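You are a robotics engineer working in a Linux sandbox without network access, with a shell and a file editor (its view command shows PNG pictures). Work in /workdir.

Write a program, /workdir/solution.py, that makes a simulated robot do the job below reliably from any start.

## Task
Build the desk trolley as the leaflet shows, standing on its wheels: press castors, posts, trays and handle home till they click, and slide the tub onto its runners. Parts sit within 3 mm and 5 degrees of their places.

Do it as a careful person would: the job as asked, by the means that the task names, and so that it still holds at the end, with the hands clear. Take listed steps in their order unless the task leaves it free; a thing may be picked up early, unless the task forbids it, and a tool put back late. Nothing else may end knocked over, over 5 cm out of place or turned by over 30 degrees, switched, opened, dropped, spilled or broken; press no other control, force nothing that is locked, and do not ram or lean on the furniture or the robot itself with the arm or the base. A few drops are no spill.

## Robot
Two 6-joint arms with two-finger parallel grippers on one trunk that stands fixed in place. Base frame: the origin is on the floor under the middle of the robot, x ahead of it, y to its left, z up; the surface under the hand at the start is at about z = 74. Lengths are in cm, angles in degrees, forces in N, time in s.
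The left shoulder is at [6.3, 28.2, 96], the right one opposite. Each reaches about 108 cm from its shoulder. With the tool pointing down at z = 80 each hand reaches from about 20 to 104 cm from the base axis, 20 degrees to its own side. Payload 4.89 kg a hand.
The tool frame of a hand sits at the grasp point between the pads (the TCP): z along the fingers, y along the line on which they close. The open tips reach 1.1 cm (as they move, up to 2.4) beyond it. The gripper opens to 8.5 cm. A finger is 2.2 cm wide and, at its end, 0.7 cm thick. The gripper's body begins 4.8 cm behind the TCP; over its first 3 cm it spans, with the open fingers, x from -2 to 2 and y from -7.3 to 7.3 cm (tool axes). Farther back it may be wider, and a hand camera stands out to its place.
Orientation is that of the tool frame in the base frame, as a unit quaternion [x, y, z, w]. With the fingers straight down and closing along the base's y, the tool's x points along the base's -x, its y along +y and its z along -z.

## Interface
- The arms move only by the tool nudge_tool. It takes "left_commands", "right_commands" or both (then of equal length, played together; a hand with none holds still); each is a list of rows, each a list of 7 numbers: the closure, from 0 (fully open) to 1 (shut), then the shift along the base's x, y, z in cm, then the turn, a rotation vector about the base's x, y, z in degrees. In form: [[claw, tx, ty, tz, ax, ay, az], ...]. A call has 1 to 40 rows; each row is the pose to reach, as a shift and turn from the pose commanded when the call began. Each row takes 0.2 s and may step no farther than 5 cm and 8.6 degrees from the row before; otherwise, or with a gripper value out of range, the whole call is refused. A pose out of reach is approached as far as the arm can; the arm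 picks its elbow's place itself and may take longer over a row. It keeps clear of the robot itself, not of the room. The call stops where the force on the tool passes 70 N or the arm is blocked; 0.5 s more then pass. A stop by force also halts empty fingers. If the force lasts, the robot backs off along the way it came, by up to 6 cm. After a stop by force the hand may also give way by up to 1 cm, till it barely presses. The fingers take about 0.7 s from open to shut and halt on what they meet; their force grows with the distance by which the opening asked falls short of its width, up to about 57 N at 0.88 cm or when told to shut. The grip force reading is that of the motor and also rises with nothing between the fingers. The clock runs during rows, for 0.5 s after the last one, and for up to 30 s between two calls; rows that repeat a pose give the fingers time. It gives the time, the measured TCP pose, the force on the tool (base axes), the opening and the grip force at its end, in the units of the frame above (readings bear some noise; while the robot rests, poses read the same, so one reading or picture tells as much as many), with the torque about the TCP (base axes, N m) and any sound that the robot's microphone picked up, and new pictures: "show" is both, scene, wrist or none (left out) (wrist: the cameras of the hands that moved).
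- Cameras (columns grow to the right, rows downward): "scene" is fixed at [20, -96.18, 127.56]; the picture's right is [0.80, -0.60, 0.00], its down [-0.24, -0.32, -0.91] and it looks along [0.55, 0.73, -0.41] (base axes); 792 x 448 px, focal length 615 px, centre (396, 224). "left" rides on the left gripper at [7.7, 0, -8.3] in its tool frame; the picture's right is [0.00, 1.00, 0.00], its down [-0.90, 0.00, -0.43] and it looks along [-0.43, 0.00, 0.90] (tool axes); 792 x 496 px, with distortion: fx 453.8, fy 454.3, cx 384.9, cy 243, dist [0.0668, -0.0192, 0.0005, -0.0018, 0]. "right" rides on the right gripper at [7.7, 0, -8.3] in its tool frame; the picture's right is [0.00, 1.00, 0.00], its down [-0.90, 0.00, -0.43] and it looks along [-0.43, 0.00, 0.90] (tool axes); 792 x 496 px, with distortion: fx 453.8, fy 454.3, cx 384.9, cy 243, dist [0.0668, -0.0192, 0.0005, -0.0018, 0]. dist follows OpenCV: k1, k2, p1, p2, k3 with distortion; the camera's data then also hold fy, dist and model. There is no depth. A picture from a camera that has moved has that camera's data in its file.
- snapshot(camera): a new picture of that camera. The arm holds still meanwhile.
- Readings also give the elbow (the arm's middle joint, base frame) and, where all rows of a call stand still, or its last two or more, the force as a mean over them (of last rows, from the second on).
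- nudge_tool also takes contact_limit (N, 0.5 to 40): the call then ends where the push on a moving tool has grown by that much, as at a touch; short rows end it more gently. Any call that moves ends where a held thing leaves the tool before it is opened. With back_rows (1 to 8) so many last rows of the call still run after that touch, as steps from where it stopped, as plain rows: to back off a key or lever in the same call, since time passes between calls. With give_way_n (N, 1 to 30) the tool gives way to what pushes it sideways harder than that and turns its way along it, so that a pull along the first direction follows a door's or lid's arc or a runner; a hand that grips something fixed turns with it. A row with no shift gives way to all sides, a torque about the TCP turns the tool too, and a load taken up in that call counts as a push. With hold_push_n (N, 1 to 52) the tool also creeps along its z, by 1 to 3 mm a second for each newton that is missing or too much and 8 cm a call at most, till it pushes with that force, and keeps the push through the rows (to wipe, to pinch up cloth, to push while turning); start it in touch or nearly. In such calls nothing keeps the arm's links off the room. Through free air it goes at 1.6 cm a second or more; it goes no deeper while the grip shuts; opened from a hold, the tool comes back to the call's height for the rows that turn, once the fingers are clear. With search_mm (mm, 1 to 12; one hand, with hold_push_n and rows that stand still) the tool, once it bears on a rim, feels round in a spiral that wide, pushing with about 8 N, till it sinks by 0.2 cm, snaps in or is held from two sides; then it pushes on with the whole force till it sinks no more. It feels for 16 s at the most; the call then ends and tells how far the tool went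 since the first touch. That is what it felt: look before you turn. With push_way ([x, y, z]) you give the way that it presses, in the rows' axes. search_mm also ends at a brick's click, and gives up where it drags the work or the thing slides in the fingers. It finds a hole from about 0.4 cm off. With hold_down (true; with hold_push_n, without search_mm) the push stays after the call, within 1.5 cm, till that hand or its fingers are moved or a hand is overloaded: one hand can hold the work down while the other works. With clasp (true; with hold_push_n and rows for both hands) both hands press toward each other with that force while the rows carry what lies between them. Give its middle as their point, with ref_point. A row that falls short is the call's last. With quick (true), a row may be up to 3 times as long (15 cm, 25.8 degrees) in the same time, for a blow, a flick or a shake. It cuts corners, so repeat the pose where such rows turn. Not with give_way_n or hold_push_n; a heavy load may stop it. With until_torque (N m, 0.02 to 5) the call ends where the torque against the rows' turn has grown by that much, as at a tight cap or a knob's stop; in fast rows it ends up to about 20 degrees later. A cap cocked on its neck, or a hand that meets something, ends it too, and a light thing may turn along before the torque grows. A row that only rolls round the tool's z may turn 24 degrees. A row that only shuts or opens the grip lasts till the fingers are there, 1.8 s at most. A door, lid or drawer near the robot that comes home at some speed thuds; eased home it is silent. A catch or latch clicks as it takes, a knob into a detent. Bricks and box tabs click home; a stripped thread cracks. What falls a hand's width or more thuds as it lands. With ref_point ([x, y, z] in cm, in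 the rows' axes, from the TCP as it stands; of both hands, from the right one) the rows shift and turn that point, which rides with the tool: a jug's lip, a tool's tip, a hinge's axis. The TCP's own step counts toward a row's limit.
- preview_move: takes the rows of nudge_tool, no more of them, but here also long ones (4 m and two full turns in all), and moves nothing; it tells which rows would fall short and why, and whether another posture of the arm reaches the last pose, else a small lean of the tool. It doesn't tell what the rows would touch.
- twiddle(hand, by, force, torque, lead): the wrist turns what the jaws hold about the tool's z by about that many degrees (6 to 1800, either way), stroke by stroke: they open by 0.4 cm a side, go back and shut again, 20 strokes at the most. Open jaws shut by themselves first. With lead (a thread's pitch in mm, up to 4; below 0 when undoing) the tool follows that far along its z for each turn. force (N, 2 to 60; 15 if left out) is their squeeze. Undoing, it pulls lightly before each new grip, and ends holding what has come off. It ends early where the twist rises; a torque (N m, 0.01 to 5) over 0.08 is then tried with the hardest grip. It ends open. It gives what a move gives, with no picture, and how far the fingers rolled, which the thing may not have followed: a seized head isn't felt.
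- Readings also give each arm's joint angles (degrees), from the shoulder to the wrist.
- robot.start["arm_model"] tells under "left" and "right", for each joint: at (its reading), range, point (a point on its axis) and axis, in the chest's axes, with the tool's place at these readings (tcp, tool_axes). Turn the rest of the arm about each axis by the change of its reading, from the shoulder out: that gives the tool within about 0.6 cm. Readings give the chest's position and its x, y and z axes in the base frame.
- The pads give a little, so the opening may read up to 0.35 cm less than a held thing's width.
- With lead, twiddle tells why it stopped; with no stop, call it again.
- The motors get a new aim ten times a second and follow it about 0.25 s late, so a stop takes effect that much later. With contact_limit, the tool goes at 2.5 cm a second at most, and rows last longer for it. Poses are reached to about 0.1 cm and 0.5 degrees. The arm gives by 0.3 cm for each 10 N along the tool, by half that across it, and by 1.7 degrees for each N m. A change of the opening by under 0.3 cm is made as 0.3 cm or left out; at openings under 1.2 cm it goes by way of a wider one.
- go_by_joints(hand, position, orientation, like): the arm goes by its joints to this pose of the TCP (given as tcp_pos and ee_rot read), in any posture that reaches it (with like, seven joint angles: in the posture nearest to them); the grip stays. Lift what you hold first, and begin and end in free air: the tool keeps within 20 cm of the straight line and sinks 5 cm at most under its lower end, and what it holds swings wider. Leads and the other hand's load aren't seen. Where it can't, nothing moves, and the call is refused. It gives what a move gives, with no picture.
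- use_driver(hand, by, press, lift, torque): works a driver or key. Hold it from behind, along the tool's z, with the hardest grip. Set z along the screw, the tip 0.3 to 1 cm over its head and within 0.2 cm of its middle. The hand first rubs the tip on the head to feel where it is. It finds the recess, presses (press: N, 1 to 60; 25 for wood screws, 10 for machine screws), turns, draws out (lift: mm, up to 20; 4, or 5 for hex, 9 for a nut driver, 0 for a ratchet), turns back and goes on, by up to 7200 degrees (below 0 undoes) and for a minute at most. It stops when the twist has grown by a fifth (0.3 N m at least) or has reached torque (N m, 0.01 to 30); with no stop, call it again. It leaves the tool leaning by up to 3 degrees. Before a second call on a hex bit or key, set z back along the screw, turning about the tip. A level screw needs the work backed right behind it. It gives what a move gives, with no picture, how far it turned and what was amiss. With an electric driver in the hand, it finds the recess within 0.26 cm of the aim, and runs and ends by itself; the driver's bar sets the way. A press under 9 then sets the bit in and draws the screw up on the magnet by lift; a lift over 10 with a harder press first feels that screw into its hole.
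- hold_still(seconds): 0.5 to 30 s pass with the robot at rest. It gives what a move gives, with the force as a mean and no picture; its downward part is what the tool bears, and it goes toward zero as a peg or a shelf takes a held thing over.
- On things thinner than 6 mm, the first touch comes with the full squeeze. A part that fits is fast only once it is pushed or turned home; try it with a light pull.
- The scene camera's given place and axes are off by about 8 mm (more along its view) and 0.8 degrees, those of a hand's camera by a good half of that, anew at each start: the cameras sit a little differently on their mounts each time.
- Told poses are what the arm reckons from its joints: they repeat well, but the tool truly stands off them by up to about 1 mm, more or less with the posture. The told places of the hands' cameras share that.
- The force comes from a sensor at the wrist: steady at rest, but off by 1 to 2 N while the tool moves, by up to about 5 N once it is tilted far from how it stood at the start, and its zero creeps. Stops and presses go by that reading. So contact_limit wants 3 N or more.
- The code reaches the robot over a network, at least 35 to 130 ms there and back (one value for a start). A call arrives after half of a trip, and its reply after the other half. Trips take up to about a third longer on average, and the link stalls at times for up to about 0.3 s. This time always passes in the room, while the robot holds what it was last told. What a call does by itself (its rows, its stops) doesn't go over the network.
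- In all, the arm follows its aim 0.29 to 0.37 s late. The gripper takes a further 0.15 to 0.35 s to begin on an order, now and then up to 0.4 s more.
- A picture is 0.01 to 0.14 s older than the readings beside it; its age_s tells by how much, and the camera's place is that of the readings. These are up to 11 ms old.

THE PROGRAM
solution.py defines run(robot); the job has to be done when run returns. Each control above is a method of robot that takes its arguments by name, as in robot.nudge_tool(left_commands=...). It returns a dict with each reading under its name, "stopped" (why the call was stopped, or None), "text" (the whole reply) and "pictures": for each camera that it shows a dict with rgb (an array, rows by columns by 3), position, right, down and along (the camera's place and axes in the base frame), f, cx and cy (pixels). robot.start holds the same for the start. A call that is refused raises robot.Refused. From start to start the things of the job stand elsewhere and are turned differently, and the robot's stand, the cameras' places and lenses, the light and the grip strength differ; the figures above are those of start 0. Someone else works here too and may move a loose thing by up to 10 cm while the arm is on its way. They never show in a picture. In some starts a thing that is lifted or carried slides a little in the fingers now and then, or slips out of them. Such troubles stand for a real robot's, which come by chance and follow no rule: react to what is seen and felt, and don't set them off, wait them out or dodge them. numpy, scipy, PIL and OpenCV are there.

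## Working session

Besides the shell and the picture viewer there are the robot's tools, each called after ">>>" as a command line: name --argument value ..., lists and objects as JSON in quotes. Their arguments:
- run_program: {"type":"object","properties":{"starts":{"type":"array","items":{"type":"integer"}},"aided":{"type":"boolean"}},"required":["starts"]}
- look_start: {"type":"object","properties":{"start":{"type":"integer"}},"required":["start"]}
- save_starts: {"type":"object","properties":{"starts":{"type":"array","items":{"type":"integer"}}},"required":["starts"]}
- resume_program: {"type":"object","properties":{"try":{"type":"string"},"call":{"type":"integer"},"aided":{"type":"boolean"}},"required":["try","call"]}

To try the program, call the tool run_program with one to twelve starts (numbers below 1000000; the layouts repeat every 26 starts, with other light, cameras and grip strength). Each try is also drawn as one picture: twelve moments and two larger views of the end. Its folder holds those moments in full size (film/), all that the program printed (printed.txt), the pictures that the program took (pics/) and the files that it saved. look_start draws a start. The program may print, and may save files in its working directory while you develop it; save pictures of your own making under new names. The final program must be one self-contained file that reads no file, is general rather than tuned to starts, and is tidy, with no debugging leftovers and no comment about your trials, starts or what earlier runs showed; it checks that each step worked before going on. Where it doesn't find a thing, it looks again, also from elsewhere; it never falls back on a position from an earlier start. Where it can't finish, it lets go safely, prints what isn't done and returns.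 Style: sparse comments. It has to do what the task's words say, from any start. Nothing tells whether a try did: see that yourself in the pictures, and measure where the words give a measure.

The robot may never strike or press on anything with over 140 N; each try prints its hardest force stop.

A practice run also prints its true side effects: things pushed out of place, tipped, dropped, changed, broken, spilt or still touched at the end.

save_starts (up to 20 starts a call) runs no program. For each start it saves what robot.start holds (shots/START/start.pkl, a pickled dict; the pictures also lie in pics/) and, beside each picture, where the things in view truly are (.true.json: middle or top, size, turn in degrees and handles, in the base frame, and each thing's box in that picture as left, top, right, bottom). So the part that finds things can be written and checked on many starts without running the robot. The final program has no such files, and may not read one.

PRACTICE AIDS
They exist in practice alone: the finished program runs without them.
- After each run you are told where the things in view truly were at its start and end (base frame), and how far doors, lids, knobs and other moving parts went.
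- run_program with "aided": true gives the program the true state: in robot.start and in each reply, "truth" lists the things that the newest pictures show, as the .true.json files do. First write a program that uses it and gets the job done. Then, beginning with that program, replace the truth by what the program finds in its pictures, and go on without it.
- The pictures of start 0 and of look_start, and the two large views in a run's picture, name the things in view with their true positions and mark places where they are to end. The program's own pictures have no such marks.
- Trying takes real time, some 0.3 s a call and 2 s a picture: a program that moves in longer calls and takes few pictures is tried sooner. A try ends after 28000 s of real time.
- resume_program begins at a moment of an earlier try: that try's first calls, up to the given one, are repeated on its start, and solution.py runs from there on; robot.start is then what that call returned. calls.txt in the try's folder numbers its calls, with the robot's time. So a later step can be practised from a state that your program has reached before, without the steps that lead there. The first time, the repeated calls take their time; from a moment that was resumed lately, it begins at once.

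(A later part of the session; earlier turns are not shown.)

View /workdir/tmp/m0.png

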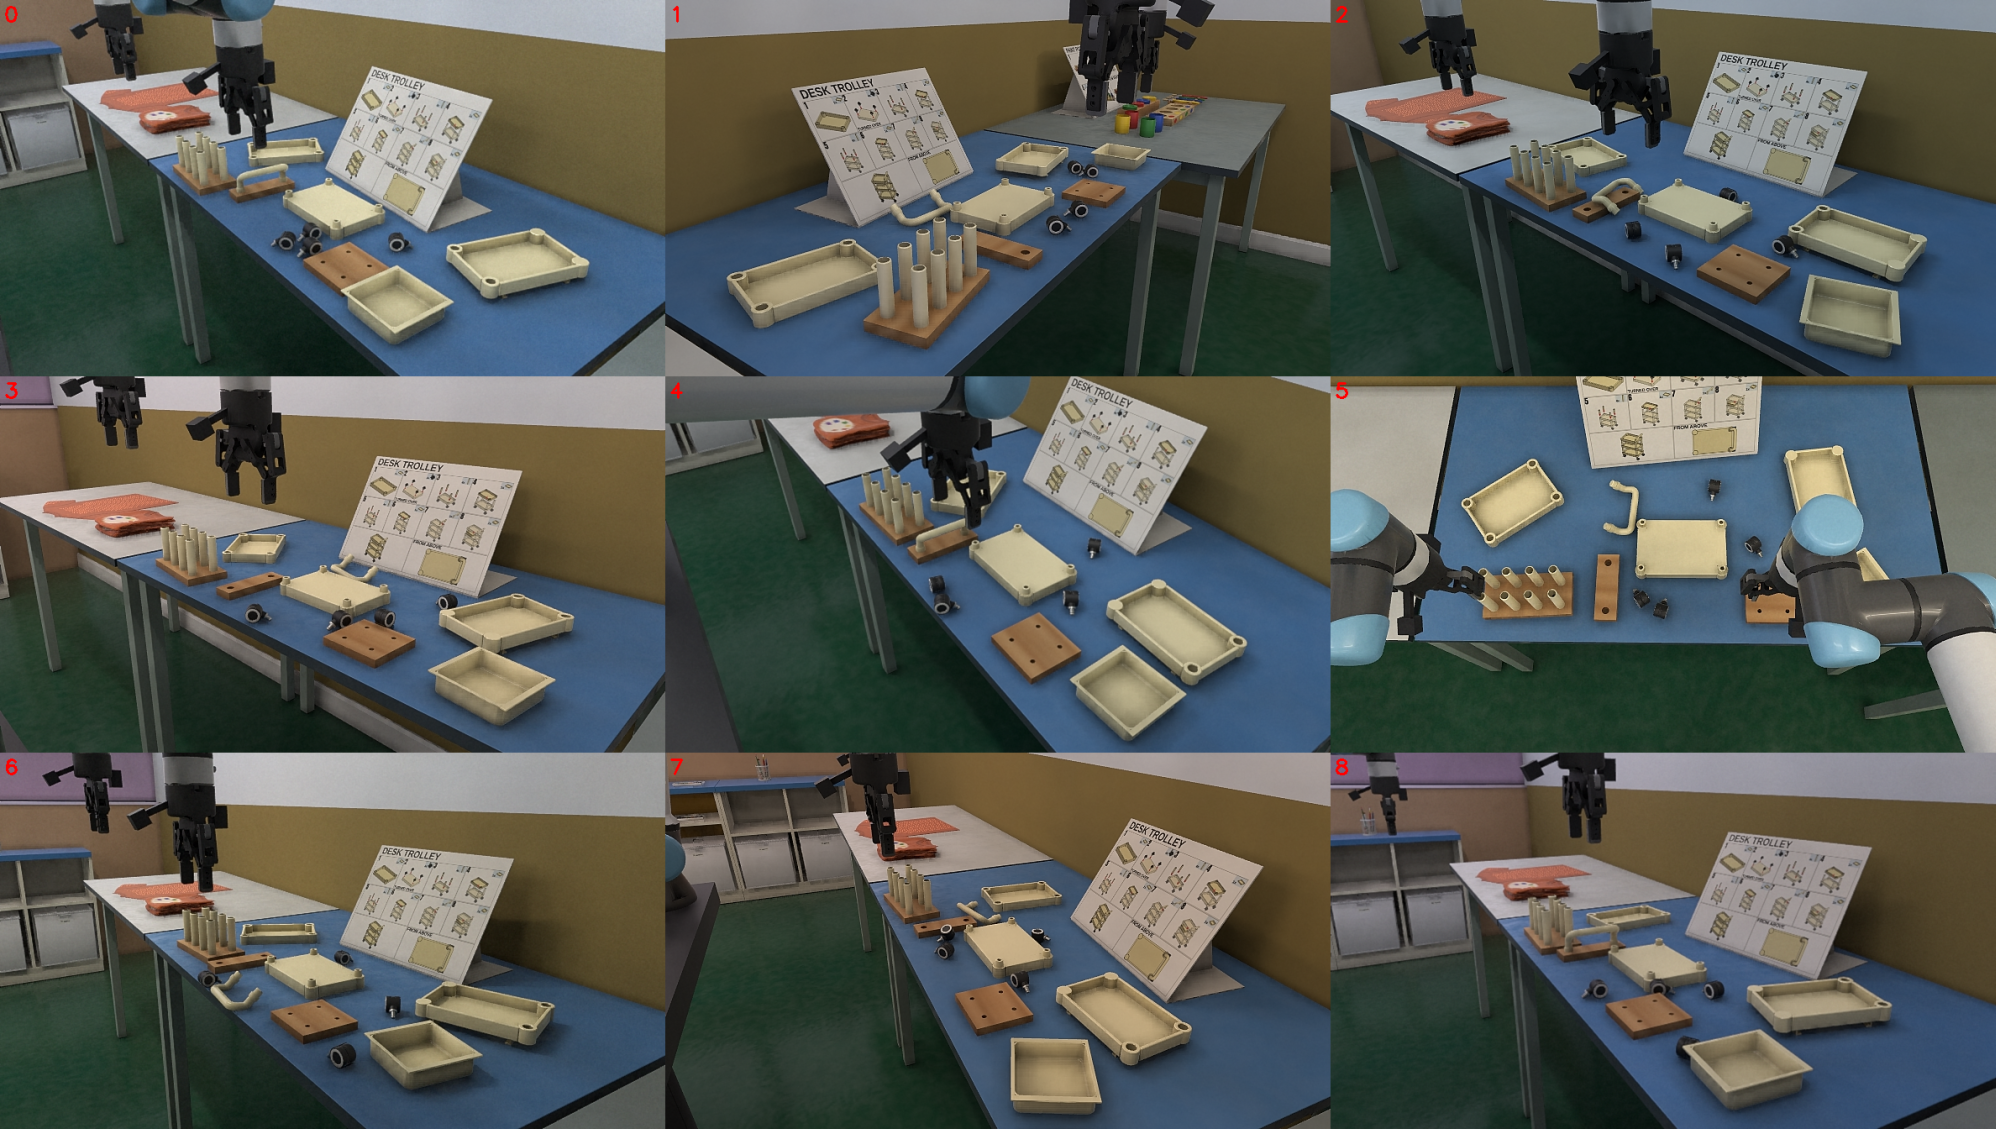

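View /workdir/tmp/m9.png

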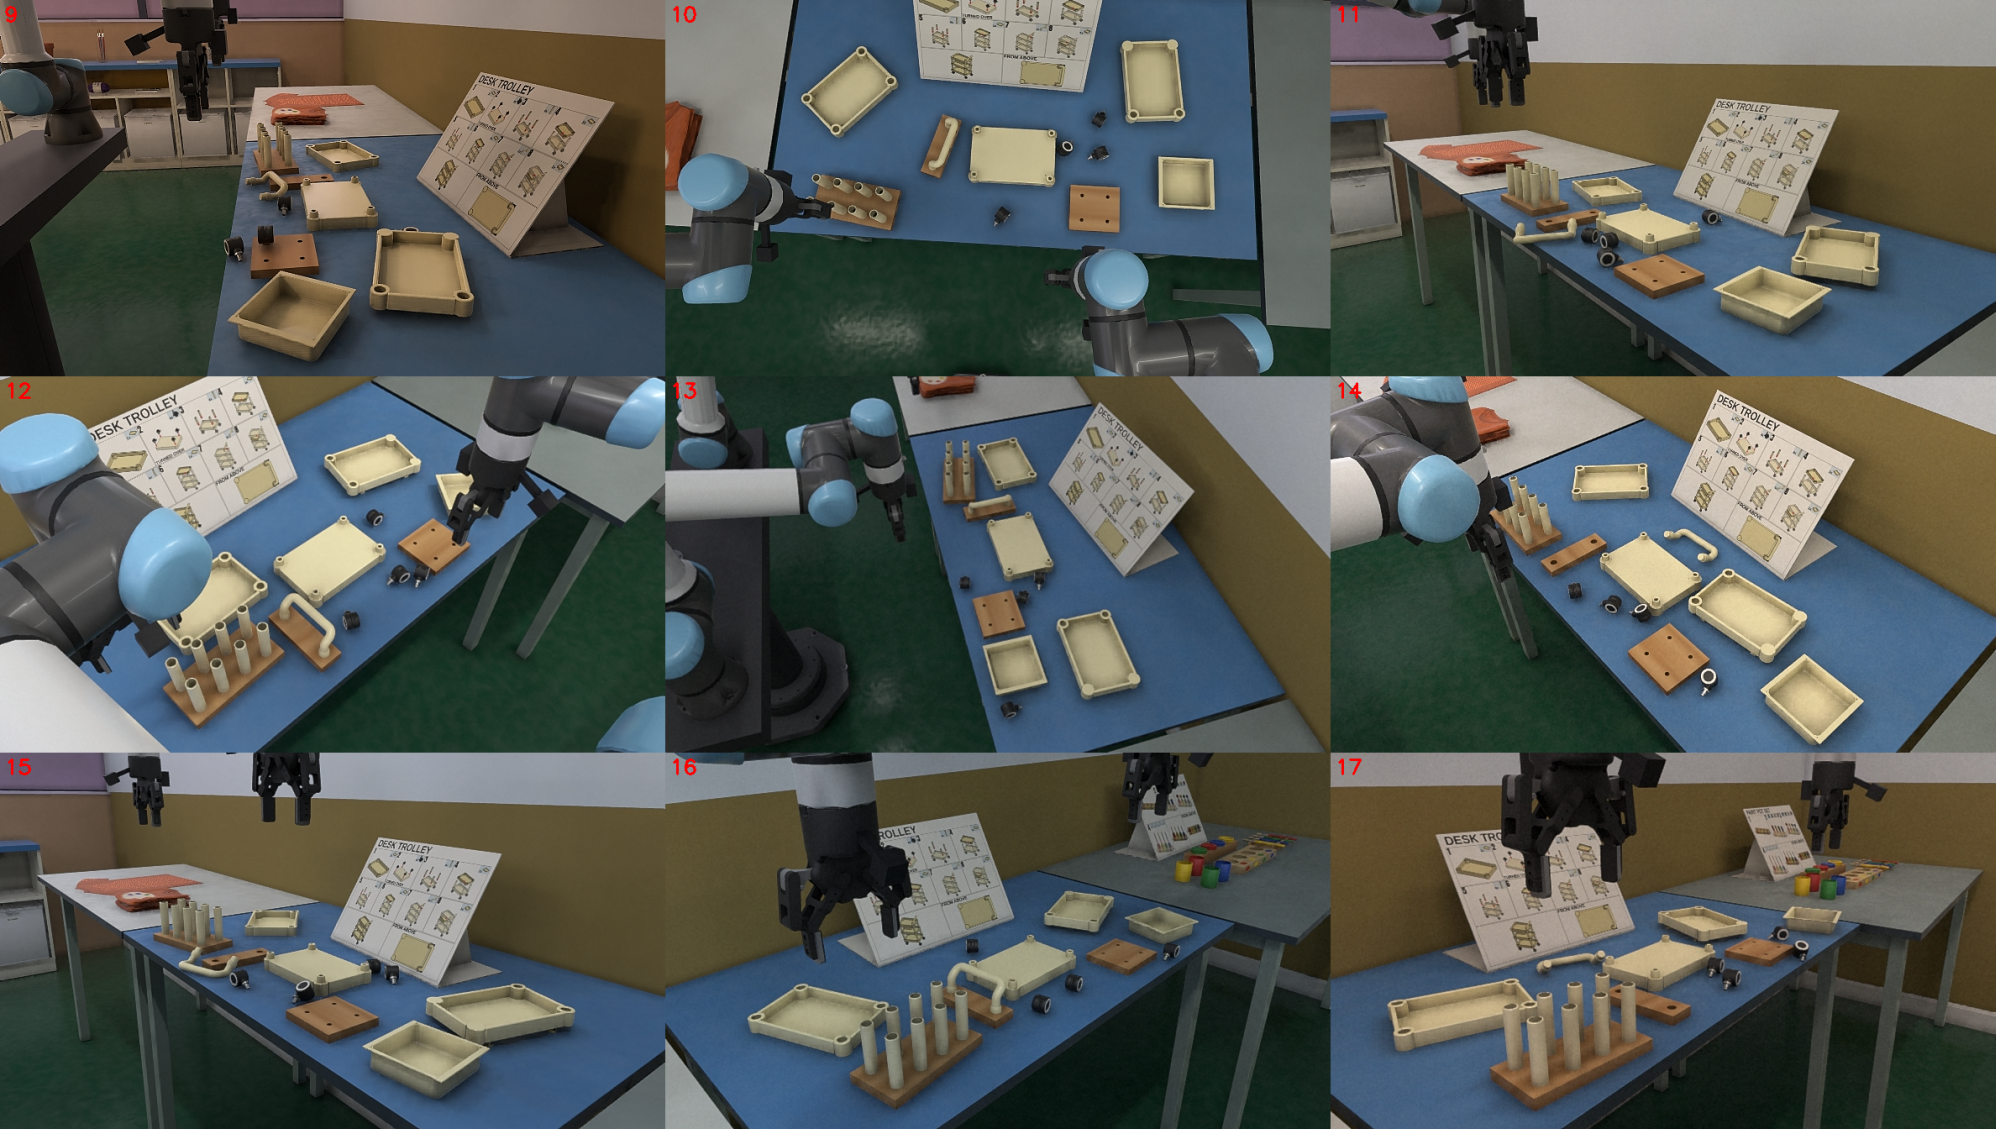

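View /workdir/tmp/m18.png

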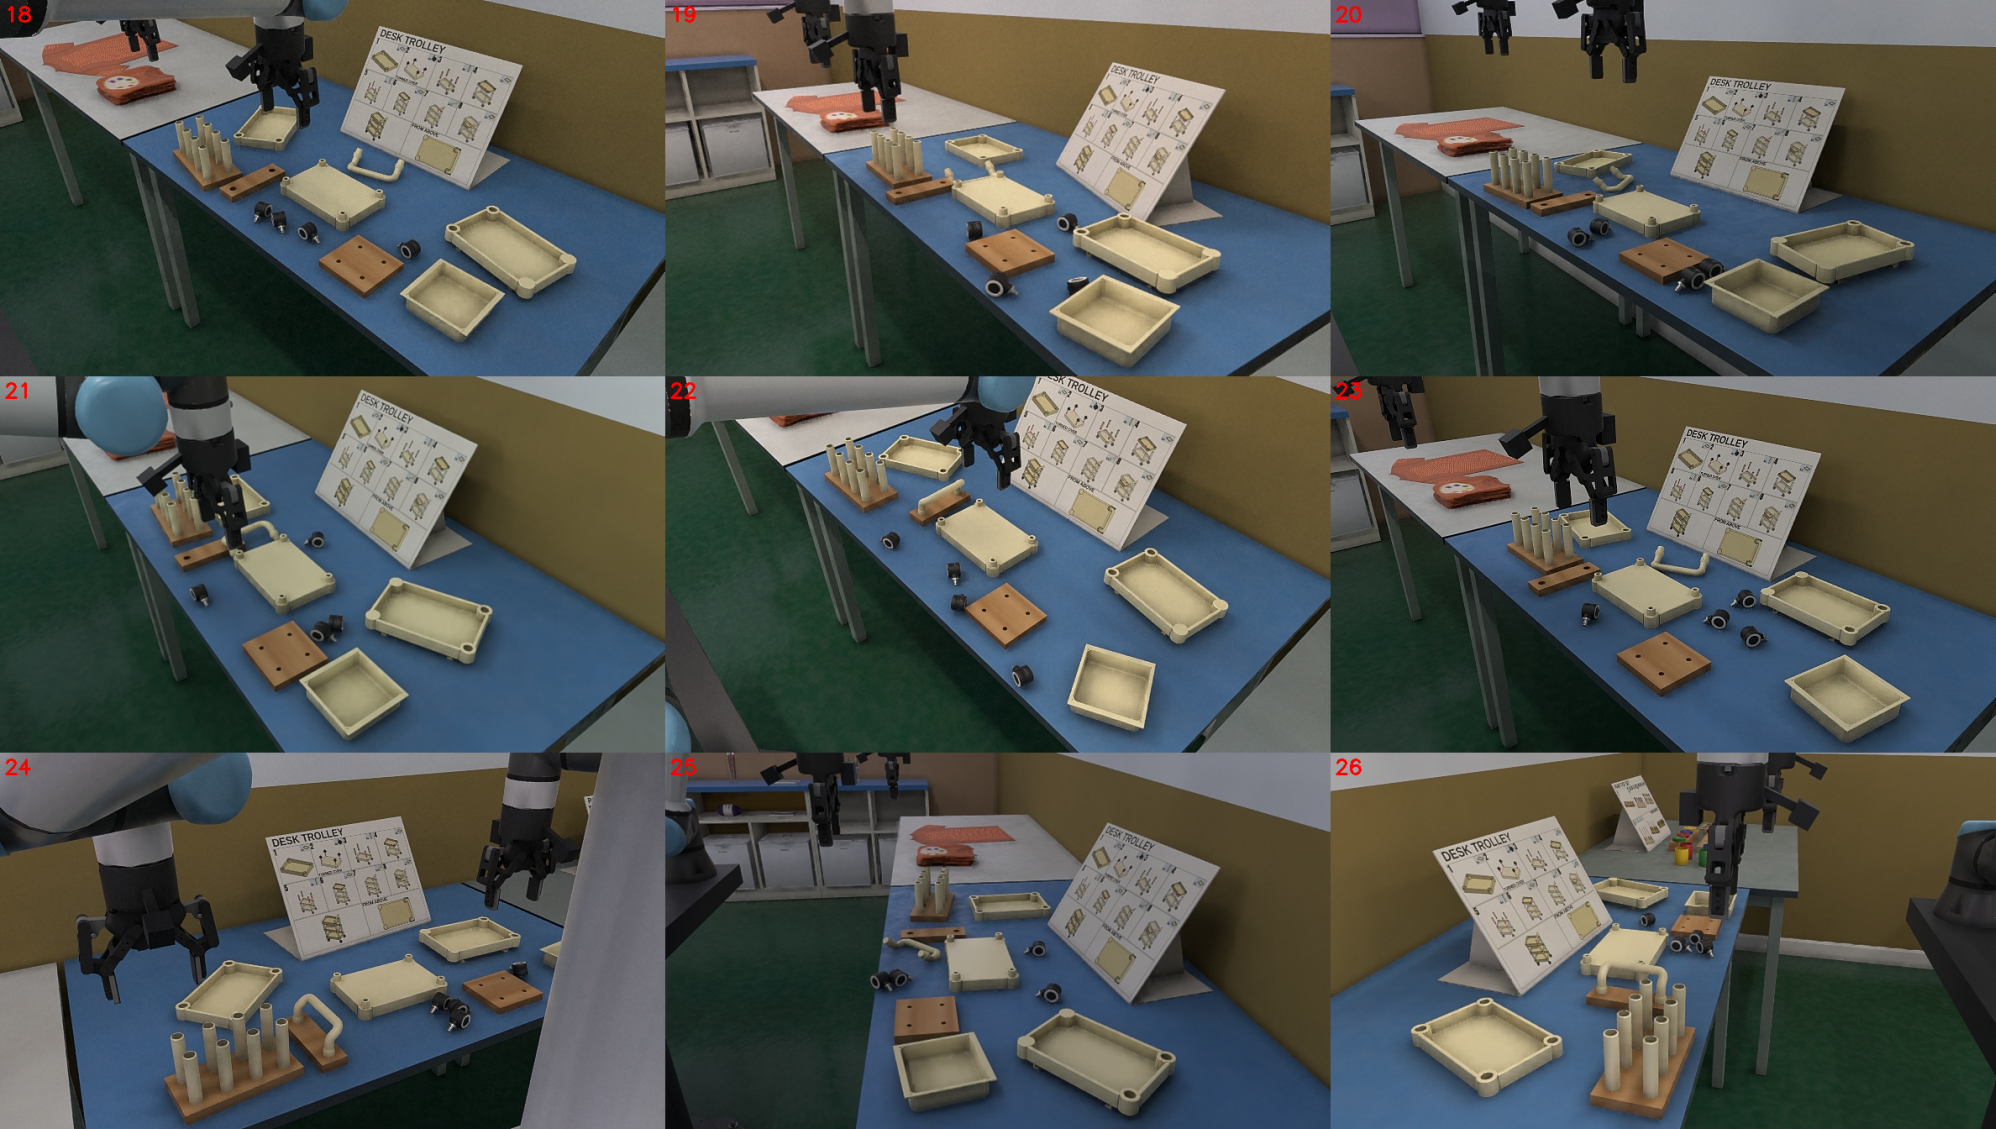

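```bash
cd /workdir; cat > tmp/truth.py <<'E'
import json,glob,pickle
def truth(s):
    T={}
    for f in glob.glob(f'/workdir/shots/{s}/pics/*.true.json'):
        for t in json.load(open(f))['things']:
            T[(t['name'],tuple(t['centre']))]=t
    return list(T.values())
if __name__=='__main__':
  for s in range(32):
    d=pickle.load(open(f'/workdir/shots/{s}/start.pkl','rb'))
    print('==',s,d['left_tcp_pos'],d['right_tcp_pos'],d['chest position'],d['chest axes'][0], d['pictures']['scene']['position'], d['pictures']['left']['f'])
    T=truth(s)
    o=''
    for n in ['base','shelf','top','tub','handle','castor']:
        for t in T:
            if n in t['name']: o+=f" {n}:{t['centre']},{t['yaw']:.0f},{t['tilt']};"
    print(o)
    P=[t for t in T if 'post' in t['name']]
    if P: print('  posts',len(P),P[0]['centre'],P[0]['yaw'], set(t['name'] for t in T)-{'desk trolley base','desk trolley shelf','desk trolley top','small hanging tub','small push handle','small castor','short post'})
E
python3 tmp/truth.py
```

```text
== 0 [52.28, 29.62, 103.23] [57.67, -19.64, 99.76] [0.01, 0.02, 96.01] [1.0, -0.0002, 0.0] [ 20.   -96.18 127.56] 453.8
 base:[81.5, -11.5, 75.3],-90,180; shelf:[92.6, 27.0, 75.3],-26,0; top:[93.9, -50.8, 75.8],162,0; tub:[68.2, -46.8, 75.8],-91,0; handle:[74.6, 7.1, 78.3],-94,2; castor:[65.5, -22.8, 74.7],-5,52; castor:[68.9, -17.8, 74.7],-5,52; castor:[84.4, -33.4, 74.7],143,52; castor:[63.6, -16.3, 74.7],-46,52;
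  posts 7 [64.3, 33.3, 79.5] -92.0 set()
== 1 [52.87, 18.63, 106.28] [64.62, -26.89, 100.45] [-0.0, 0.0, 96.01] [1.0, -0.0002, 0.0] [ 32.14  76.21 116.47] 453.8
 base:[86.5, -11.5, 75.3],-90,180; shelf:[95.5, 31.6, 75.3],-105,0; top:[97.8, -44.2, 75.8],-81,0; tub:[78.9, -60.9, 75.8],1,0; handle:[99.2, -0.3, 75.7],176,131; castor:[74.2, -17.1, 74.7],-139,52; castor:[82.9, -43.4, 74.7],-149,52; castor:[70.7, -10.1, 74.7],41,52;
  posts 8 [72.2, 31.8, 79.5] -80.0 set()
== 2 [62.07, 25.46, 99.04] [61.71, -28.37, 100.33] [0.0, 0.01, 96.01] [1.0, -0.0002, 0.0] [ 10.28 -80.65 124.49] 453.8
 base:[86.5, -21.5, 75.3],-90,180; shelf:[93.0, 21.5, 75.3],-101,0; top:[95.1, -52.9, 75.8],90,0; tub:[73.9, -60.9, 75.8],111,0; handle:[79.9, -4.2, 76.0],110,53; castor:[85.5, -45.8, 74.7],86,52; castor:[72.9, -15.9, 74.7],-122,52; castor:[68.6, -31.7, 74.7],49,52;
  posts 8 [70.9, 20.6, 79.5] -95.0 set()
== 3 [51.13, 23.0, 107.18] [54.05, -14.89, 101.51] [-0.02, -0.02, 95.99] [1.0, -0.0002, 0.0] [  6.58 -79.83 115.3 ] 453.8
 base:[81.5, -6.5, 75.3],-90,180; shelf:[91.0, 33.7, 75.3],-139,0; top:[92.1, -41.1, 75.8],-17,0; tub:[69.8, -50.0, 75.8],84,0; handle:[95.2, 1.0, 75.7],163,131; castor:[63.5, -6.1, 74.7],136,52; castor:[69.2, -17.7, 74.7],-13,52; castor:[94.4, -25.0, 74.7],-105,52;
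  posts 8 [66.6, 38.8, 79.5] -96.0 set()
== 4 [59.68, 47.14, 106.4] [53.92, -15.3, 104.17] [0.0, 0.0, 96.01] [1.0, -0.0002, 0.0] [ 22.83 -71.72 143.  ] 453.8
 base:[76.5, -1.5, 75.3],-90,180; shelf:[84.4, 31.8, 75.3],38,0; top:[86.9, -33.7, 75.8],-92,0; tub:[69.4, -39.2, 75.8],93,0; handle:[66.5, 13.5, 78.3],-90,2; castor:[58.8, 4.9, 74.7],-106,52; castor:[76.0, -18.6, 74.7],54,52; castor:[91.6, -7.5, 74.7],40,52; castor:[58.3, -4.7, 74.7],152,52;
  posts 7 [59.6, 39.0, 79.5] -87.0 set()
== 5 [61.26, 32.66, 105.82] [61.89, -23.08, 103.61] [-0.02, -0.01, 96.0] [1.0, -0.0002, 0.0] [ 36.26  -5.02 186.37] 453.8

== 6 [50.67, 23.94, 106.57] [57.88, -17.69, 99.7] [0.02, -0.01, 96.0] [1.0, -0.0002, 0.0] [ 31.82 -99.66 112.23] 453.8
 base:[86.5, -6.5, 75.3],-90,180; shelf:[96.4, 29.3, 75.3],-27,0; top:[101.1, -42.4, 75.8],-68,0; tub:[80.6, -48.2, 75.8],-99,0; handle:[67.0, -8.3, 75.7],176,131; castor:[88.3, -32.4, 74.7],53,52; castor:[67.8, 2.0, 74.7],-177,52; castor:[70.3, -39.5, 74.7],-81,52;
  posts 8 [71.2, 33.1, 79.5] -85.0 set()
== 7 [63.88, 46.7, 102.57] [54.85, -11.5, 103.87] [0.01, 0.01, 96.0] [1.0, -0.0002, 0.0] [ 42.65 -91.63 124.9 ] 453.8
 base:[81.5, -6.5, 75.3],-90,180; shelf:[99.2, 21.8, 75.3],-5,0; top:[89.0, -39.6, 75.8],-86,0; tub:[70.2, -48.2, 75.8],65,0; handle:[82.2, 14.8, 75.9],-168,100; castor:[66.2, -1.3, 74.7],-55,52; castor:[68.6, 4.2, 74.6],99,67; castor:[78.3, -23.9, 74.7],96,52; castor:[92.6, -6.7, 75.3],-164,90;
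  posts 7 [63.7, 35.4, 79.5] -85.0 set()
== 8 [40.32, 58.43, 99.56] [67.79, -32.22, 105.39] [0.0, 0.01, 96.01] [1.0, -0.0002, 0.0] [  38.1  -117.46  114.08] 453.8
 base:[86.5, -21.5, 75.3],-90,180; shelf:[97.9, 17.9, 75.3],7,0; top:[101.6, -54.4, 75.8],-14,0; tub:[77.9, -65.5, 75.8],176,0; handle:[78.1, -6.0, 78.3],-89,2; castor:[89.5, -37.1, 74.7],-84,52; castor:[67.9, -28.6, 74.7],-6,52; castor:[83.2, -34.7, 74.7],160,52; castor:[76.2, -55.3, 74.7],-146,52;
  posts 7 [70.1, 17.5, 79.5] -92.0 set()
== 9 [51.06, 23.1, 103.35] [51.83, -21.42, 99.73] [-0.01, -0.01, 96.0] [1.0, -0.0002, 0.0] [ 63.21 -99.66 113.87] 453.8
 base:[76.5, -6.5, 75.3],-90,180; shelf:[82.9, 29.5, 75.3],108,0; top:[85.5, -36.8, 75.8],-106,0; tub:[65.5, -45.9, 75.8],-122,0; handle:[61.8, 6.2, 76.0],18,98; castor:[86.1, -22.2, 75.3],-124,90; castor:[56.9, -26.7, 74.7],112,52; castor:[65.1, -8.3, 74.7],83,52;
  posts 8 [60.0, 34.6, 79.5] -83.0 set()
== 10 [65.97, 32.98, 103.27] [56.71, -20.35, 101.7] [-0.01, 0.0, 96.02] [1.0, -0.0002, 0.0] [ 54.85  -5.62 193.87] 453.8
 base:[86.5, -6.5, 75.3],-90,180; shelf:[101.3, 36.0, 75.3],-42,0; top:[107.9, -40.6, 75.8],-175,0; tub:[81.7, -48.5, 75.8],-90,0; handle:[87.7, 10.2, 78.3],-106,2; castor:[87.4, -25.9, 74.7],-66,52; castor:[69.5, -3.3, 74.7],-34,52; castor:[90.9, -21.0, 74.6],65,67;
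  posts 8 [71.1, 39.0, 79.5] -98.0 set()
== 11 [68.74, 36.19, 101.24] [54.07, -14.75, 105.94] [0.0, -0.01, 96.0] [1.0, -0.0002, 0.0] [ 25.16 -94.68 111.49] 453.8
 base:[86.5, -6.5, 75.3],-90,180; shelf:[97.1, 28.4, 75.3],-102,0; top:[105.2, -42.0, 75.8],-150,0; tub:[81.3, -46.9, 75.8],-81,0; handle:[67.7, 5.1, 75.4],-130,123; castor:[73.0, -16.8, 74.7],162,52; castor:[75.6, -6.2, 74.7],-92,52;
  posts 9 [73.6, 38.6, 79.5] -89.0 {'post block'}
== 12 [68.44, 37.48, 105.47] [54.6, -12.7, 102.6] [0.01, -0.01, 95.98] [1.0, -0.0002, 0.0] [ 29.06  42.78 158.96] 453.8
 base:[81.5, -6.5, 75.3],-90,180; shelf:[90.1, 19.1, 75.3],-86,0; top:[97.8, -36.0, 75.8],77,0; tub:[74.6, -45.2, 75.8],-126,0; handle:[70.9, 8.8, 78.3],-89,2; castor:[64.9, -16.2, 74.7],-66,52; castor:[84.0, -25.5, 74.7],87,52; castor:[69.1, -12.3, 74.7],-101,52; castor:[69.3, 0.0, 74.7],154,52;
  posts 7 [71.5, 32.9, 79.5] -86.0 set()
== 13 [67.15, 28.84, 104.18] [54.1, -26.56, 105.0] [0.01, -0.0, 96.0] [1.0, -0.0002, 0.0] [  54.51 -108.27  190.68] 453.8
 base:[86.5, -16.5, 75.3],-90,180; shelf:[93.2, 19.5, 75.3],93,0; top:[94.4, -55.3, 75.8],88,0; tub:[73.9, -53.4, 75.8],-91,0; handle:[82.3, -0.9, 78.3],-89,2; castor:[83.6, -32.2, 74.7],-125,52; castor:[69.0, -22.9, 74.7],-106,52; castor:[72.1, -63.1, 74.7],-174,52; castor:[87.7, -31.6, 74.7],74,52;
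  posts 7 [75.3, 24.0, 79.5] -103.0 set()
== 14 [63.47, 18.43, 106.28] [52.18, -20.5, 103.46] [-0.0, 0.02, 96.01] [1.0, -0.0002, 0.0] [ 36.49 -79.73 154.9 ] 453.8
 base:[86.5, -16.5, 75.3],-90,180; shelf:[101.6, 19.3, 75.3],-37,0; top:[93.7, -39.9, 75.8],96,0; tub:[87.2, -61.3, 75.8],-91,0; handle:[100.7, -15.9, 75.7],3,131; castor:[76.2, -23.2, 74.6],9,65; castor:[72.9, -16.9, 74.7],-61,52; castor:[71.3, -8.1, 74.7],-116,52; castor:[74.5, -47.2, 74.6],99,65;
  posts 7 [70.8, 25.9, 79.5] -91.0 set()
== 15 [65.08, 36.04, 104.59] [62.38, -28.94, 108.66] [0.01, 0.0, 96.01] [1.0, -0.0002, 0.0] [ 18.   -95.41 112.77] 453.8
 base:[81.5, -11.5, 75.3],-90,180; shelf:[96.5, 29.2, 75.3],53,0; top:[91.8, -49.9, 75.8],-16,0; tub:[70.2, -52.6, 75.8],-83,0; handle:[63.8, 5.1, 75.7],-163,131; castor:[93.1, -15.8, 74.7],-114,52; castor:[91.1, -25.5, 74.7],54,52; castor:[65.5, -9.8, 74.7],95,52; castor:[69.1, -21.6, 74.6],-69,67;
  posts 7 [66.1, 33.6, 79.5] -78.0 set()
== 16 [64.07, 36.61, 102.89] [61.91, -22.46, 109.31] [-0.01, -0.02, 95.99] [1.0, -0.0002, 0.0] [ 15.97  62.93 127.87] 453.8
 base:[81.5, -11.5, 75.3],-90,180; shelf:[94.6, 28.6, 75.3],22,0; top:[91.3, -46.0, 75.8],112,0; tub:[70.8, -52.1, 75.8],-101,0; handle:[78.4, 4.7, 78.3],-86,2; castor:[69.5, -15.7, 74.7],103,52; castor:[69.1, -4.8, 74.7],105,52; castor:[62.0, -38.4, 74.7],-87,52; castor:[98.6, -12.6, 74.7],139,52;
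  posts 7 [69.0, 30.2, 79.5] -82.0 set()
== 17 [61.89, 43.87, 102.41] [61.18, -20.72, 99.24] [-0.01, -0.01, 96.0] [1.0, -0.0002, 0.0] [ 25.56  78.69 111.73] 453.8
 base:[86.5, -1.5, 75.3],-90,180; shelf:[98.2, 36.1, 75.3],68,0; top:[95.1, -29.7, 75.8],-22,0; tub:[73.9, -50.7, 75.8],-167,0; handle:[101.7, 9.6, 75.7],-22,131; castor:[75.7, -3.7, 74.7],-77,52; castor:[77.5, -33.6, 74.7],-139,52; castor:[65.1, -23.4, 74.6],19,67; castor:[70.1, 0.1, 74.7],-80,52;
  posts 7 [71.2, 42.9, 79.5] -96.0 set()
== 18 [65.2, 35.36, 100.99] [63.47, -19.09, 104.4] [0.01, -0.0, 96.0] [1.0, -0.0002, 0.0] [ 14.56 -80.55 142.55] 453.8
 base:[81.5, -11.5, 75.3],-90,180; shelf:[92.6, 24.6, 75.3],-149,0; top:[92.0, -49.7, 75.8],79,0; tub:[73.2, -50.0, 75.8],-88,0; handle:[96.7, -10.6, 75.7],-163,131; castor:[79.3, -33.7, 74.7],-97,52; castor:[65.5, -13.0, 74.7],63,52; castor:[63.9, -6.4, 74.7],16,52; castor:[68.5, -20.6, 74.7],92,52;
  posts 7 [67.1, 28.2, 79.5] -100.0 set()
== 19 [55.33, 23.36, 103.55] [53.13, -17.85, 99.76] [0.0, 0.01, 96.0] [1.0, -0.0002, 0.0] [ 23.71 -97.63 117.7 ] 453.8
 base:[81.5, -11.5, 75.3],-90,180; shelf:[97.8, 22.6, 75.3],90,0; top:[87.8, -46.1, 75.8],93,0; tub:[69.4, -57.5, 75.8],13,0; handle:[83.9, 4.1, 75.7],-92,131; castor:[71.4, -46.4, 74.6],-30,67; castor:[63.0, -42.7, 74.7],131,52; castor:[85.7, -31.9, 74.7],105,52; castor:[69.3, -19.8, 74.7],-113,52;
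  posts 7 [67.7, 27.1, 79.5] -91.0 set()
== 20 [66.42, 36.11, 107.93] [59.83, -24.31, 106.12] [0.0, -0.01, 96.0] [1.0, -0.0002, 0.0] [ 11.   -93.75 114.25] 453.8
 base:[76.5, -11.5, 75.3],-90,180; shelf:[91.8, 31.9, 75.3],-159,0; top:[88.8, -51.1, 75.8],-13,0; tub:[66.3, -52.5, 75.8],91,0; handle:[85.5, 12.0, 75.7],-56,131; castor:[59.5, -41.2, 74.7],-6,52; castor:[65.8, -12.7, 74.7],-162,52; castor:[59.8, -15.8, 74.7],167,52; castor:[69.3, -41.3, 74.7],175,52;
  posts 7 [59.7, 27.4, 79.5] -84.0 set()
== 21 [52.24, 20.36, 108.86] [67.58, -38.33, 102.95] [0.0, 0.01, 95.99] [1.0, -0.0002, 0.0] [ 44.62 -98.93 143.39] 453.8
 base:[86.5, -21.5, 75.3],-90,180; shelf:[91.6, 15.0, 75.3],-92,0; top:[101.5, -51.2, 75.8],-64,0; tub:[78.6, -57.2, 75.8],92,0; handle:[86.5, -5.7, 75.9],96,51; castor:[84.0, -43.9, 74.7],122,52; castor:[88.1, -39.6, 74.7],-134,52; castor:[68.7, -20.1, 74.7],91,52;
  posts 8 [74.6, 20.9, 79.5] -95.0 set()
== 22 [51.87, 21.24, 103.86] [65.69, -29.79, 103.89] [0.0, 0.0, 95.98] [1.0, -0.0002, 0.0] [ 17.76 -87.22 150.35] 453.8
 base:[76.5, -16.5, 75.3],-90,180; shelf:[85.6, 21.6, 75.3],117,0; top:[91.8, -54.3, 75.8],83,0; tub:[66.3, -62.2, 75.8],-152,0; handle:[76.1, -0.9, 78.3],-86,2; castor:[62.6, -23.1, 74.7],59,52; castor:[61.0, -27.6, 74.7],-142,52; castor:[57.3, -47.7, 74.7],-103,52; castor:[58.2, -1.4, 74.7],-70,52;
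  posts 7 [62.6, 28.5, 79.5] -89.0 set()
== 23 [54.26, 13.79, 106.23] [62.61, -38.71, 104.29] [-0.01, -0.0, 96.01] [1.0, -0.0002, 0.0] [ 28.82 -97.47 127.92] 453.8
 base:[86.5, -21.5, 75.3],-90,180; shelf:[98.5, 17.3, 75.3],77,0; top:[109.0, -49.5, 75.8],-89,0; tub:[88.9, -67.5, 75.8],-9,0; handle:[100.8, -15.7, 75.7],-151,131; castor:[93.1, -48.3, 74.7],156,52; castor:[89.3, -37.2, 74.7],-61,52; castor:[71.0, -22.7, 74.7],36,52; castor:[98.1, -36.1, 74.7],-30,52;
  posts 7 [76.6, 17.6, 79.5] -88.0 set()
== 24 [54.19, 46.7, 100.94] [55.11, -10.32, 100.9] [0.0, 0.01, 96.01] [1.0, -0.0002, 0.0] [ -0.89  53.06 129.81] 453.8
 base:[76.5, -1.5, 75.3],-90,180; shelf:[89.7, 28.2, 75.3],134,0; top:[85.4, -31.3, 75.8],-93,0; tub:[65.2, -46.6, 75.8],-174,0; handle:[67.6, 19.3, 78.3],-87,2; castor:[65.5, -4.9, 74.7],-74,52; castor:[59.2, -3.9, 74.7],-77,52; castor:[70.9, -31.7, 74.6],98,65; castor:[62.6, -11.1, 74.7],86,52;
  posts 7 [61.3, 43.1, 79.5] -84.0 set()
== 25 [68.01, 38.47, 103.73] [59.48, -24.16, 105.89] [-0.01, 0.01, 95.99] [1.0, -0.0002, 0.0] [  75.17 -116.09  125.49] 453.8
 base:[86.5, -16.5, 75.3],-90,180; shelf:[98.9, 17.8, 75.3],-177,0; top:[100.5, -53.6, 75.8],-50,0; tub:[76.7, -53.6, 75.8],10,0; handle:[72.4, -7.9, 75.7],45,131; castor:[71.2, -20.8, 74.7],-144,52; castor:[98.4, -11.3, 74.7],-15,52; castor:[67.3, -24.7, 74.7],133,52; castor:[96.8, -31.2, 74.7],-28,52;
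  posts 7 [76.3, 29.3, 79.5] -100.0 set()
== 26 [56.57, 28.53, 102.49] [53.55, -16.69, 103.92] [0.01, -0.0, 95.98] [1.0, -0.0002, 0.0] [ 49.53  87.46 122.04] 453.8
 base:[81.5, -11.5, 75.3],-90,180; shelf:[92.6, 27.0, 75.3],-26,0; top:[93.9, -50.8, 75.8],162,0; tub:[68.2, -46.8, 75.8],-91,0; handle:[74.6, 7.1, 78.3],-94,2; castor:[65.5, -22.8, 74.7],-5,52; castor:[68.9, -17.8, 74.7],-5,52; castor:[63.6, -16.3, 74.7],-46,52;
  posts 8 [64.3, 33.3, 79.5] -92.0 set()
== 27 [57.09, 24.0, 101.84] [67.46, -34.3, 103.72] [0.01, 0.01, 95.99] [1.0, -0.0002, 0.0] [ 43.63  83.06 108.37] 453.8
 base:[86.5, -11.5, 75.3],-90,180; shelf:[95.5, 31.6, 75.3],-105,0; top:[97.8, -44.2, 75.8],-81,0; tub:[78.9, -60.9, 75.8],1,0; handle:[99.2, -0.3, 75.7],176,131; castor:[74.2, -17.1, 74.7],-139,52; castor:[84.2, -47.3, 74.7],51,52; castor:[82.9, -43.4, 74.7],-149,52; castor:[70.7, -10.1, 74.7],41,52;
  posts 7 [72.2, 31.8, 79.5] -80.0 set()
== 28 [56.26, 20.37, 99.74] [55.76, -23.25, 100.57] [0.01, -0.0, 96.0] [1.0, -0.0002, 0.0] [ 43.07 -96.41 139.55] 453.8
 base:[86.5, -21.5, 75.3],-90,180; shelf:[93.0, 21.5, 75.3],-101,0; top:[95.1, -52.9, 75.8],90,0; tub:[73.9, -60.9, 75.8],111,0; handle:[79.9, -4.2, 76.0],110,53; castor:[85.5, -45.8, 74.7],86,52; castor:[72.9, -15.9, 74.7],-122,52; castor:[68.6, -31.7, 74.7],49,52;
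  posts 8 [70.9, 20.6, 79.5] -95.0 set()
== 29 [61.91, 39.64, 106.87] [54.37, -13.69, 105.4] [-0.0, -0.01, 96.02] [1.0, -0.0002, 0.0] [ 12.2  -68.37 145.52] 453.8
 base:[81.5, -6.5, 75.3],-90,180; shelf:[91.0, 33.7, 75.3],-139,0; top:[92.1, -41.1, 75.8],-17,0; tub:[69.8, -50.0, 75.8],84,0; handle:[95.2, 1.0, 75.7],163,131; castor:[63.5, -6.1, 74.7],136,52; castor:[69.2, -17.7, 74.7],-13,52; castor:[94.4, -25.0, 74.7],-105,52;
  posts 8 [66.6, 38.8, 79.5] -96.0 set()
== 30 [49.67, 37.32, 108.66] [61.1, -10.45, 103.48] [0.01, 0.0, 96.02] [1.0, -0.0002, 0.0] [ 41.42 -87.74 128.64] 453.8
 base:[76.5, -1.5, 75.3],-90,180; shelf:[84.4, 31.8, 75.3],38,0; top:[86.9, -33.7, 75.8],-92,0; tub:[69.4, -39.2, 75.8],93,0; handle:[66.5, 13.5, 78.3],-90,2; castor:[58.8, 4.9, 74.7],-106,52; castor:[76.0, -18.6, 74.7],54,52; castor:[91.6, -7.5, 74.7],40,52; castor:[58.3, -4.7, 74.7],152,52;
  posts 7 [59.6, 39.0, 79.5] -87.0 set()
== 31 [59.74, 26.46, 108.19] [61.59, -18.14, 103.24] [-0.02, 0.01, 96.0] [1.0, -0.0002, 0.0] [ 20.41 -87.26 109.14] 453.8
```

>>> look_start --start 10

```text
t: 0.0
left_tcp_pos: [65.97, 32.98, 103.27]
left_ee_rot: [0.0, 1.0, 0.0, -0.001]
left_ft_force: [0.0, 0.0, 0.0]
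left_torque: [0.0, 0.0, 0.0]
left_grip_width: 8.52
left_gripper_force: 0.1
left_joint angles: [-4.2, 15.2, 0.0, 88.9, 104.0, 90.0, -4.2]
left_elbow: [17.18, 42.11, 137.0]
right_tcp_pos: [56.71, -20.35, 101.7]
right_ee_rot: [0.0, 1.0, 0.0, 0.0]
right_ft_force: [0.0, 0.0, 0.0]
right_torque: [0.0, 0.0, 0.0]
right_grip_width: 8.52
right_gripper_force: 0.0
right_joint angles: [9.1, 8.4, 0.0, 99.6, 108.0, 90.0, 9.1]
right_elbow: [11.98, -40.29, 138.01]
chest position: [-0.01, 0.0, 96.02]
chest axes: [[1.0, -0.0002, 0.0], [0.0002, 1.0, 0.0], [0.0, 0.0, 1.0]]
pictures: runs/003_start10/pics/000_scene.png, runs/003_start10/pics/000_right.png, runs/003_start10/pics/000_left.png
```

View /workdir/runs/003_start10/pics/000_scene.png

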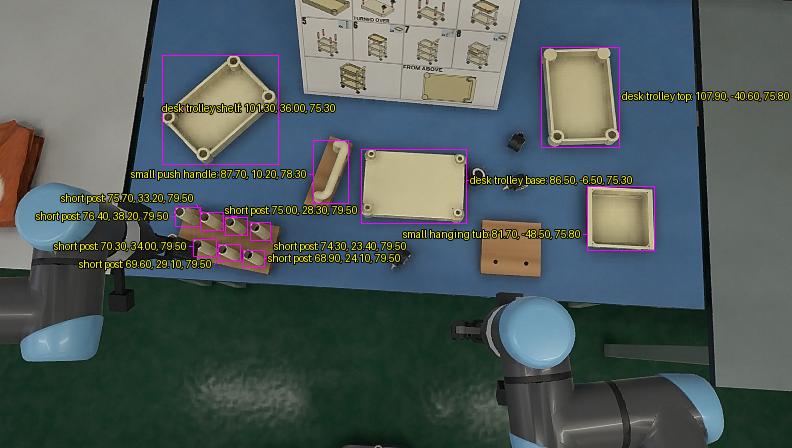

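```bash
cd /workdir; grep -h -o '"name": "post block"[^}]*' shots/*/pics/*.true.json | head; ls runs; ls runs/*
```

```text
"name": "post block", "centre": [76.5, 31.2, 74.9], "size": [20.0, 10.0, 1.8], "yaw": -89.0, "tilt": 0, "foot_top_z": [74.0, 75.8], "box": [193, 161, 452, 284]
"name": "post block", "centre": [76.5, 31.2, 74.9], "size": [20.0, 10.0, 1.8], "yaw": -89.0, "tilt": 0, "foot_top_z": [74.0, 75.8], "box": [720, 292, 797, 385]
"name": "post block", "centre": [76.5, 31.2, 74.9], "size": [20.0, 10.0, 1.8], "yaw": -89.0, "tilt": 0, "foot_top_z": [74.0, 75.8], "box": [202, 229, 284, 259]
003_start10
pics
```

```bash
cd /workdir; mkdir -p dev; cat > dev/xlib.py <<'E'
import numpy as np, cv2, pickle, time
from scipy.spatial.transform import Rotation as Rot

DOWN = np.diag([-1.0, 1.0, -1.0])
def rz(d): return Rot.from_euler('z', d, degrees=True).as_matrix()
def ry(d): return Rot.from_euler('y', d, degrees=True).as_matrix()
def rx(d): return Rot.from_euler('x', d, degrees=True).as_matrix()
CAM_T = np.array([7.7, 0, -8.3])

class X:
    def __init__(s, robot):
        s.r = robot; s.last = robot.start
        s.p = {h: np.array(robot.start[h + '_tcp_pos']) for h in ('left', 'right')}
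        s.R = {h: Rot.from_quat(robot.start[h + '_ee_rot']).as_matrix() for h in ('left', 'right')}
        s.g = {h: 0.0 for h in ('left', 'right')}
        s.n = 0
    def sync(s, h):
        s.p[h] = np.array(s.last[h + '_tcp_pos']); s.R[h] = Rot.from_quat(s.last[h + '_ee_rot']).as_matrix()
    def move(s, h, p=None, R=None, g=None, step=4.0, hold=0, **kw):
        p = s.p[h] if p is None else np.array(p, float)
        R = s.R[h] if R is None else R
        if g is not None: s.g[h] = g
        d = p - s.p[h]; w = np.degrees(Rot.from_matrix(R @ s.R[h].T).as_rotvec())
        n = int(max(1, np.ceil(np.linalg.norm(d) / step), np.ceil(np.linalg.norm(w) / 8)))
        rows = [[s.g[h], *(d * (i + 1) / n), *(w * (i + 1) / n)] for i in range(n)]
        rows += [rows[-1]] * hold
        rows = [[float(v) for v in r] for r in rows]
        s.last = s.r.nudge_tool(**{h + '_commands': rows}, **kw)
        s.p[h], s.R[h] = p, R
        err = np.array(s.last[h + '_tcp_pos']) - p
        if s.last['stopped'] or np.linalg.norm(err) > 0.5:
            print('move', h, p, 'stopped', s.last['stopped'], 'err', err.round(2)); s.sync(h)
        return s.last
    def snap(s, cam, name):
        r = s.r.snapshot(camera=cam)
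        pic = r['pictures'][cam]
        pickle.dump(dict(pic=pic, read={k: v for k, v in r.items() if k != 'pictures'}, last={k: v for k, v in s.last.items() if k != 'pictures'}), open(name + '.pkl', 'wb'))
        cv2.imwrite(name + '.png', pic['rgb'][..., ::-1])
        return pic
    def aim(s, h, target, dist, yaw=0, pitch=0, **kw):
        """camera looks at target; pitch: angle of the view from vertical"""
        R = rz(yaw) @ ry(-(pitch - 25.4)) @ DOWN
        along = R @ np.array([-0.429, 0, 0.903])
        p = np.array(target) - along * dist - R @ CAM_T
        return s.move(h, p, R, **kw)
E
cat dev/xlib.py > solution.py; cat >> solution.py <<'E'

def run(robot):
    x = X(robot)
    print(x.aim('right', [110, -11, 87], 38, 0, 55)['text'])
    r=robot.snapshot(camera='right'); print(r.keys()); print(r['text'])
    x.snap('right', 'leaf0')
    for i,(y,z,xx) in enumerate([(-3,93,112),(-19,93,112),(-3,84,106),(-19,84,106)]):
        x.aim('right', [xx, y, z], 21, 0, 58)
        x.snap('right', f'leaf{i+1}')
    x.aim('right', [85,-11,76], 35, 0, 20)
    print(robot.preview_move(right_commands=[[0,50,0,0,0,0,0]])['text'])
    x.aim('right', [81.5,-11.5,76], 24, 0, 15); x.snap('right','base0')
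    x.aim('right', [76,-20,76], 16, 0, 45); x.snap('right','base1')
    x.aim('right', [66,-19,75], 16, 0, 15); x.snap('right','cast0')
    x.aim('right', [84,-33,75], 15, 0, 45); x.snap('right','cast1')
    x.aim('right', [90,-48,80], 30, 0, 20)
    x.aim('right', [94,-51,76], 26, 0, 25); x.snap('right','top0')
    x.aim('right', [68,-47,80], 30, 0, 20)
    x.aim('right', [68,-47,76], 20, 0, 20); x.snap('right','tub0')
    x.aim('left', [67,26,84], 20, 0, 20); x.snap('left','post0')
    x.aim('left', [90,27,90], 26, 0, 20)
    x.aim('left', [92.6,27,76], 26, 0, 20); x.snap('left','shelf0')
E
```

```text
(no output)
```

>>> run_program --starts '[0]' --aided true

```text
start 0: the program ran to its end; ended at 33 s after 32 calls; force stops 0; side effects: none; picture: runs/004_start0/film.png
truly, at the start (base frame, cm): desk trolley base middle [81.5, -11.5, 75.3], turned -90.0 degrees; small hanging tub middle [68.2, -46.8, 75.8], turned -91.0 degrees; small castor middle [65.5, -22.8, 74.7], turned -5.0 degrees; small castor middle [68.9, -17.8, 74.7], turned -5.0 degrees; small castor middle [84.4, -33.4, 74.7], turned 143.0 degrees; small castor middle [63.6, -16.3, 74.7], turned -46.0 degrees; short post middle [64.3, 33.3, 79.5], turned -92.0 degrees; short post middle [64.1, 28.3, 79.5], turned -92.0 degrees; short post middle [63.9, 23.3, 79.5], turned -92.0 degrees; short post middle [63.7, 18.3, 79.5], turned -92.0 degrees; desk trolley shelf middle [92.6, 27.0, 75.3], turned -26.0 degrees; desk trolley top middle [93.9, -50.8, 75.8], turned 162.0 degrees; small push handle middle [74.6, 7.1, 78.3], turned -94.0 degrees; short post middle [69.7, 33.1, 79.5], turned -92.0 degrees; short post middle [69.5, 28.1, 79.5], turned -92.0 degrees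; short post middle [69.3, 23.1, 79.5], turned -92.0 degrees
truly, at the end (base frame, cm): desk trolley base middle [81.5, -11.5, 75.3], turned -90.0 degrees; small hanging tub middle [68.2, -46.8, 75.8], turned -91.0 degrees; small castor middle [65.5, -22.8, 74.7], turned -5.0 degrees; small castor middle [68.9, -17.8, 74.7], turned -5.0 degrees; small castor middle [84.4, -33.4, 74.7], turned 143.0 degrees; small castor middle [63.6, -16.3, 74.7], turned -46.0 degrees; short post middle [64.3, 33.3, 79.5], turned -92.0 degrees; short post middle [64.1, 28.3, 79.5], turned -92.0 degrees; short post middle [63.9, 23.3, 79.5], turned -92.0 degrees; short post middle [63.7, 18.3, 79.5], turned -92.0 degrees; desk trolley shelf middle [92.6, 27.0, 75.3], turned -26.0 degrees; desk trolley top middle [93.9, -50.8, 75.8], turned 162.0 degrees; small push handle middle [74.6, 7.1, 78.3], turned -94.0 degrees; short post middle [69.7, 33.1, 79.5], turned -92.0 degrees; short post middle [69.5, 28.1, 79.5], turned -92.0 degrees; short post middle [69.3, 23.1, 79.5], turned -92.0 degrees
t: 2.6
left_tcp_pos: [52.29, 29.64, 103.23]
left_ee_rot: [0.0, 1.0, 0.0, 0.0]
left_ft_force: [0.0, 0.1, -0.2]
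left_torque: [-0.02, 0.0, 0.0]
left_grip_width: 8.52
left_gripper_force: 0.1
left_joint angles: [-1.3, -2.2, 0.0, 108.5, 106.3, 90.0, -1.3]
left_elbow: [4.41, 41.28, 138.51]
right_tcp_pos: [89.7, -10.99, 105.33]
right_ee_rot: [0.001, 0.967, -0.003, 0.255]
right_ft_force: [1.5, -0.7, 1.0]
right_torque: [0.12, 0.26, 0.06]
right_grip_width: 8.52
right_gripper_force: 0.0
right_joint angles: [13.6, 43.8, 0.0, 53.6, 126.2, 96.9, 11.9]
right_elbow: [34.4, -34.39, 126.69]
right joints allow a turn about the tool's z of: [160.0, -180.0]
chest position: [0.02, 0.02, 96.01]
chest axes: [[1.0, 0.0001, -0.0001], [-0.0001, 1.0, 0.0], [0.0001, 0.0, 1.0]]
dict_keys(['stopped', 'text', 'taken', 'truth', 'pictures'])
taken
move right [105.15231693  -3.         101.27781895] stopped None err [-5.93 -3.06  1.49]
move right [105.15231693 -19.         101.27781895] stopped None err [-1.14  2.17  0.22]
right hand would fall short: row 1 (row 1: joint 3 at its end (1 is at the shoulder); short by 44.2 cm and 0.0 degrees; no clear posture reaches the last pose from here)
```

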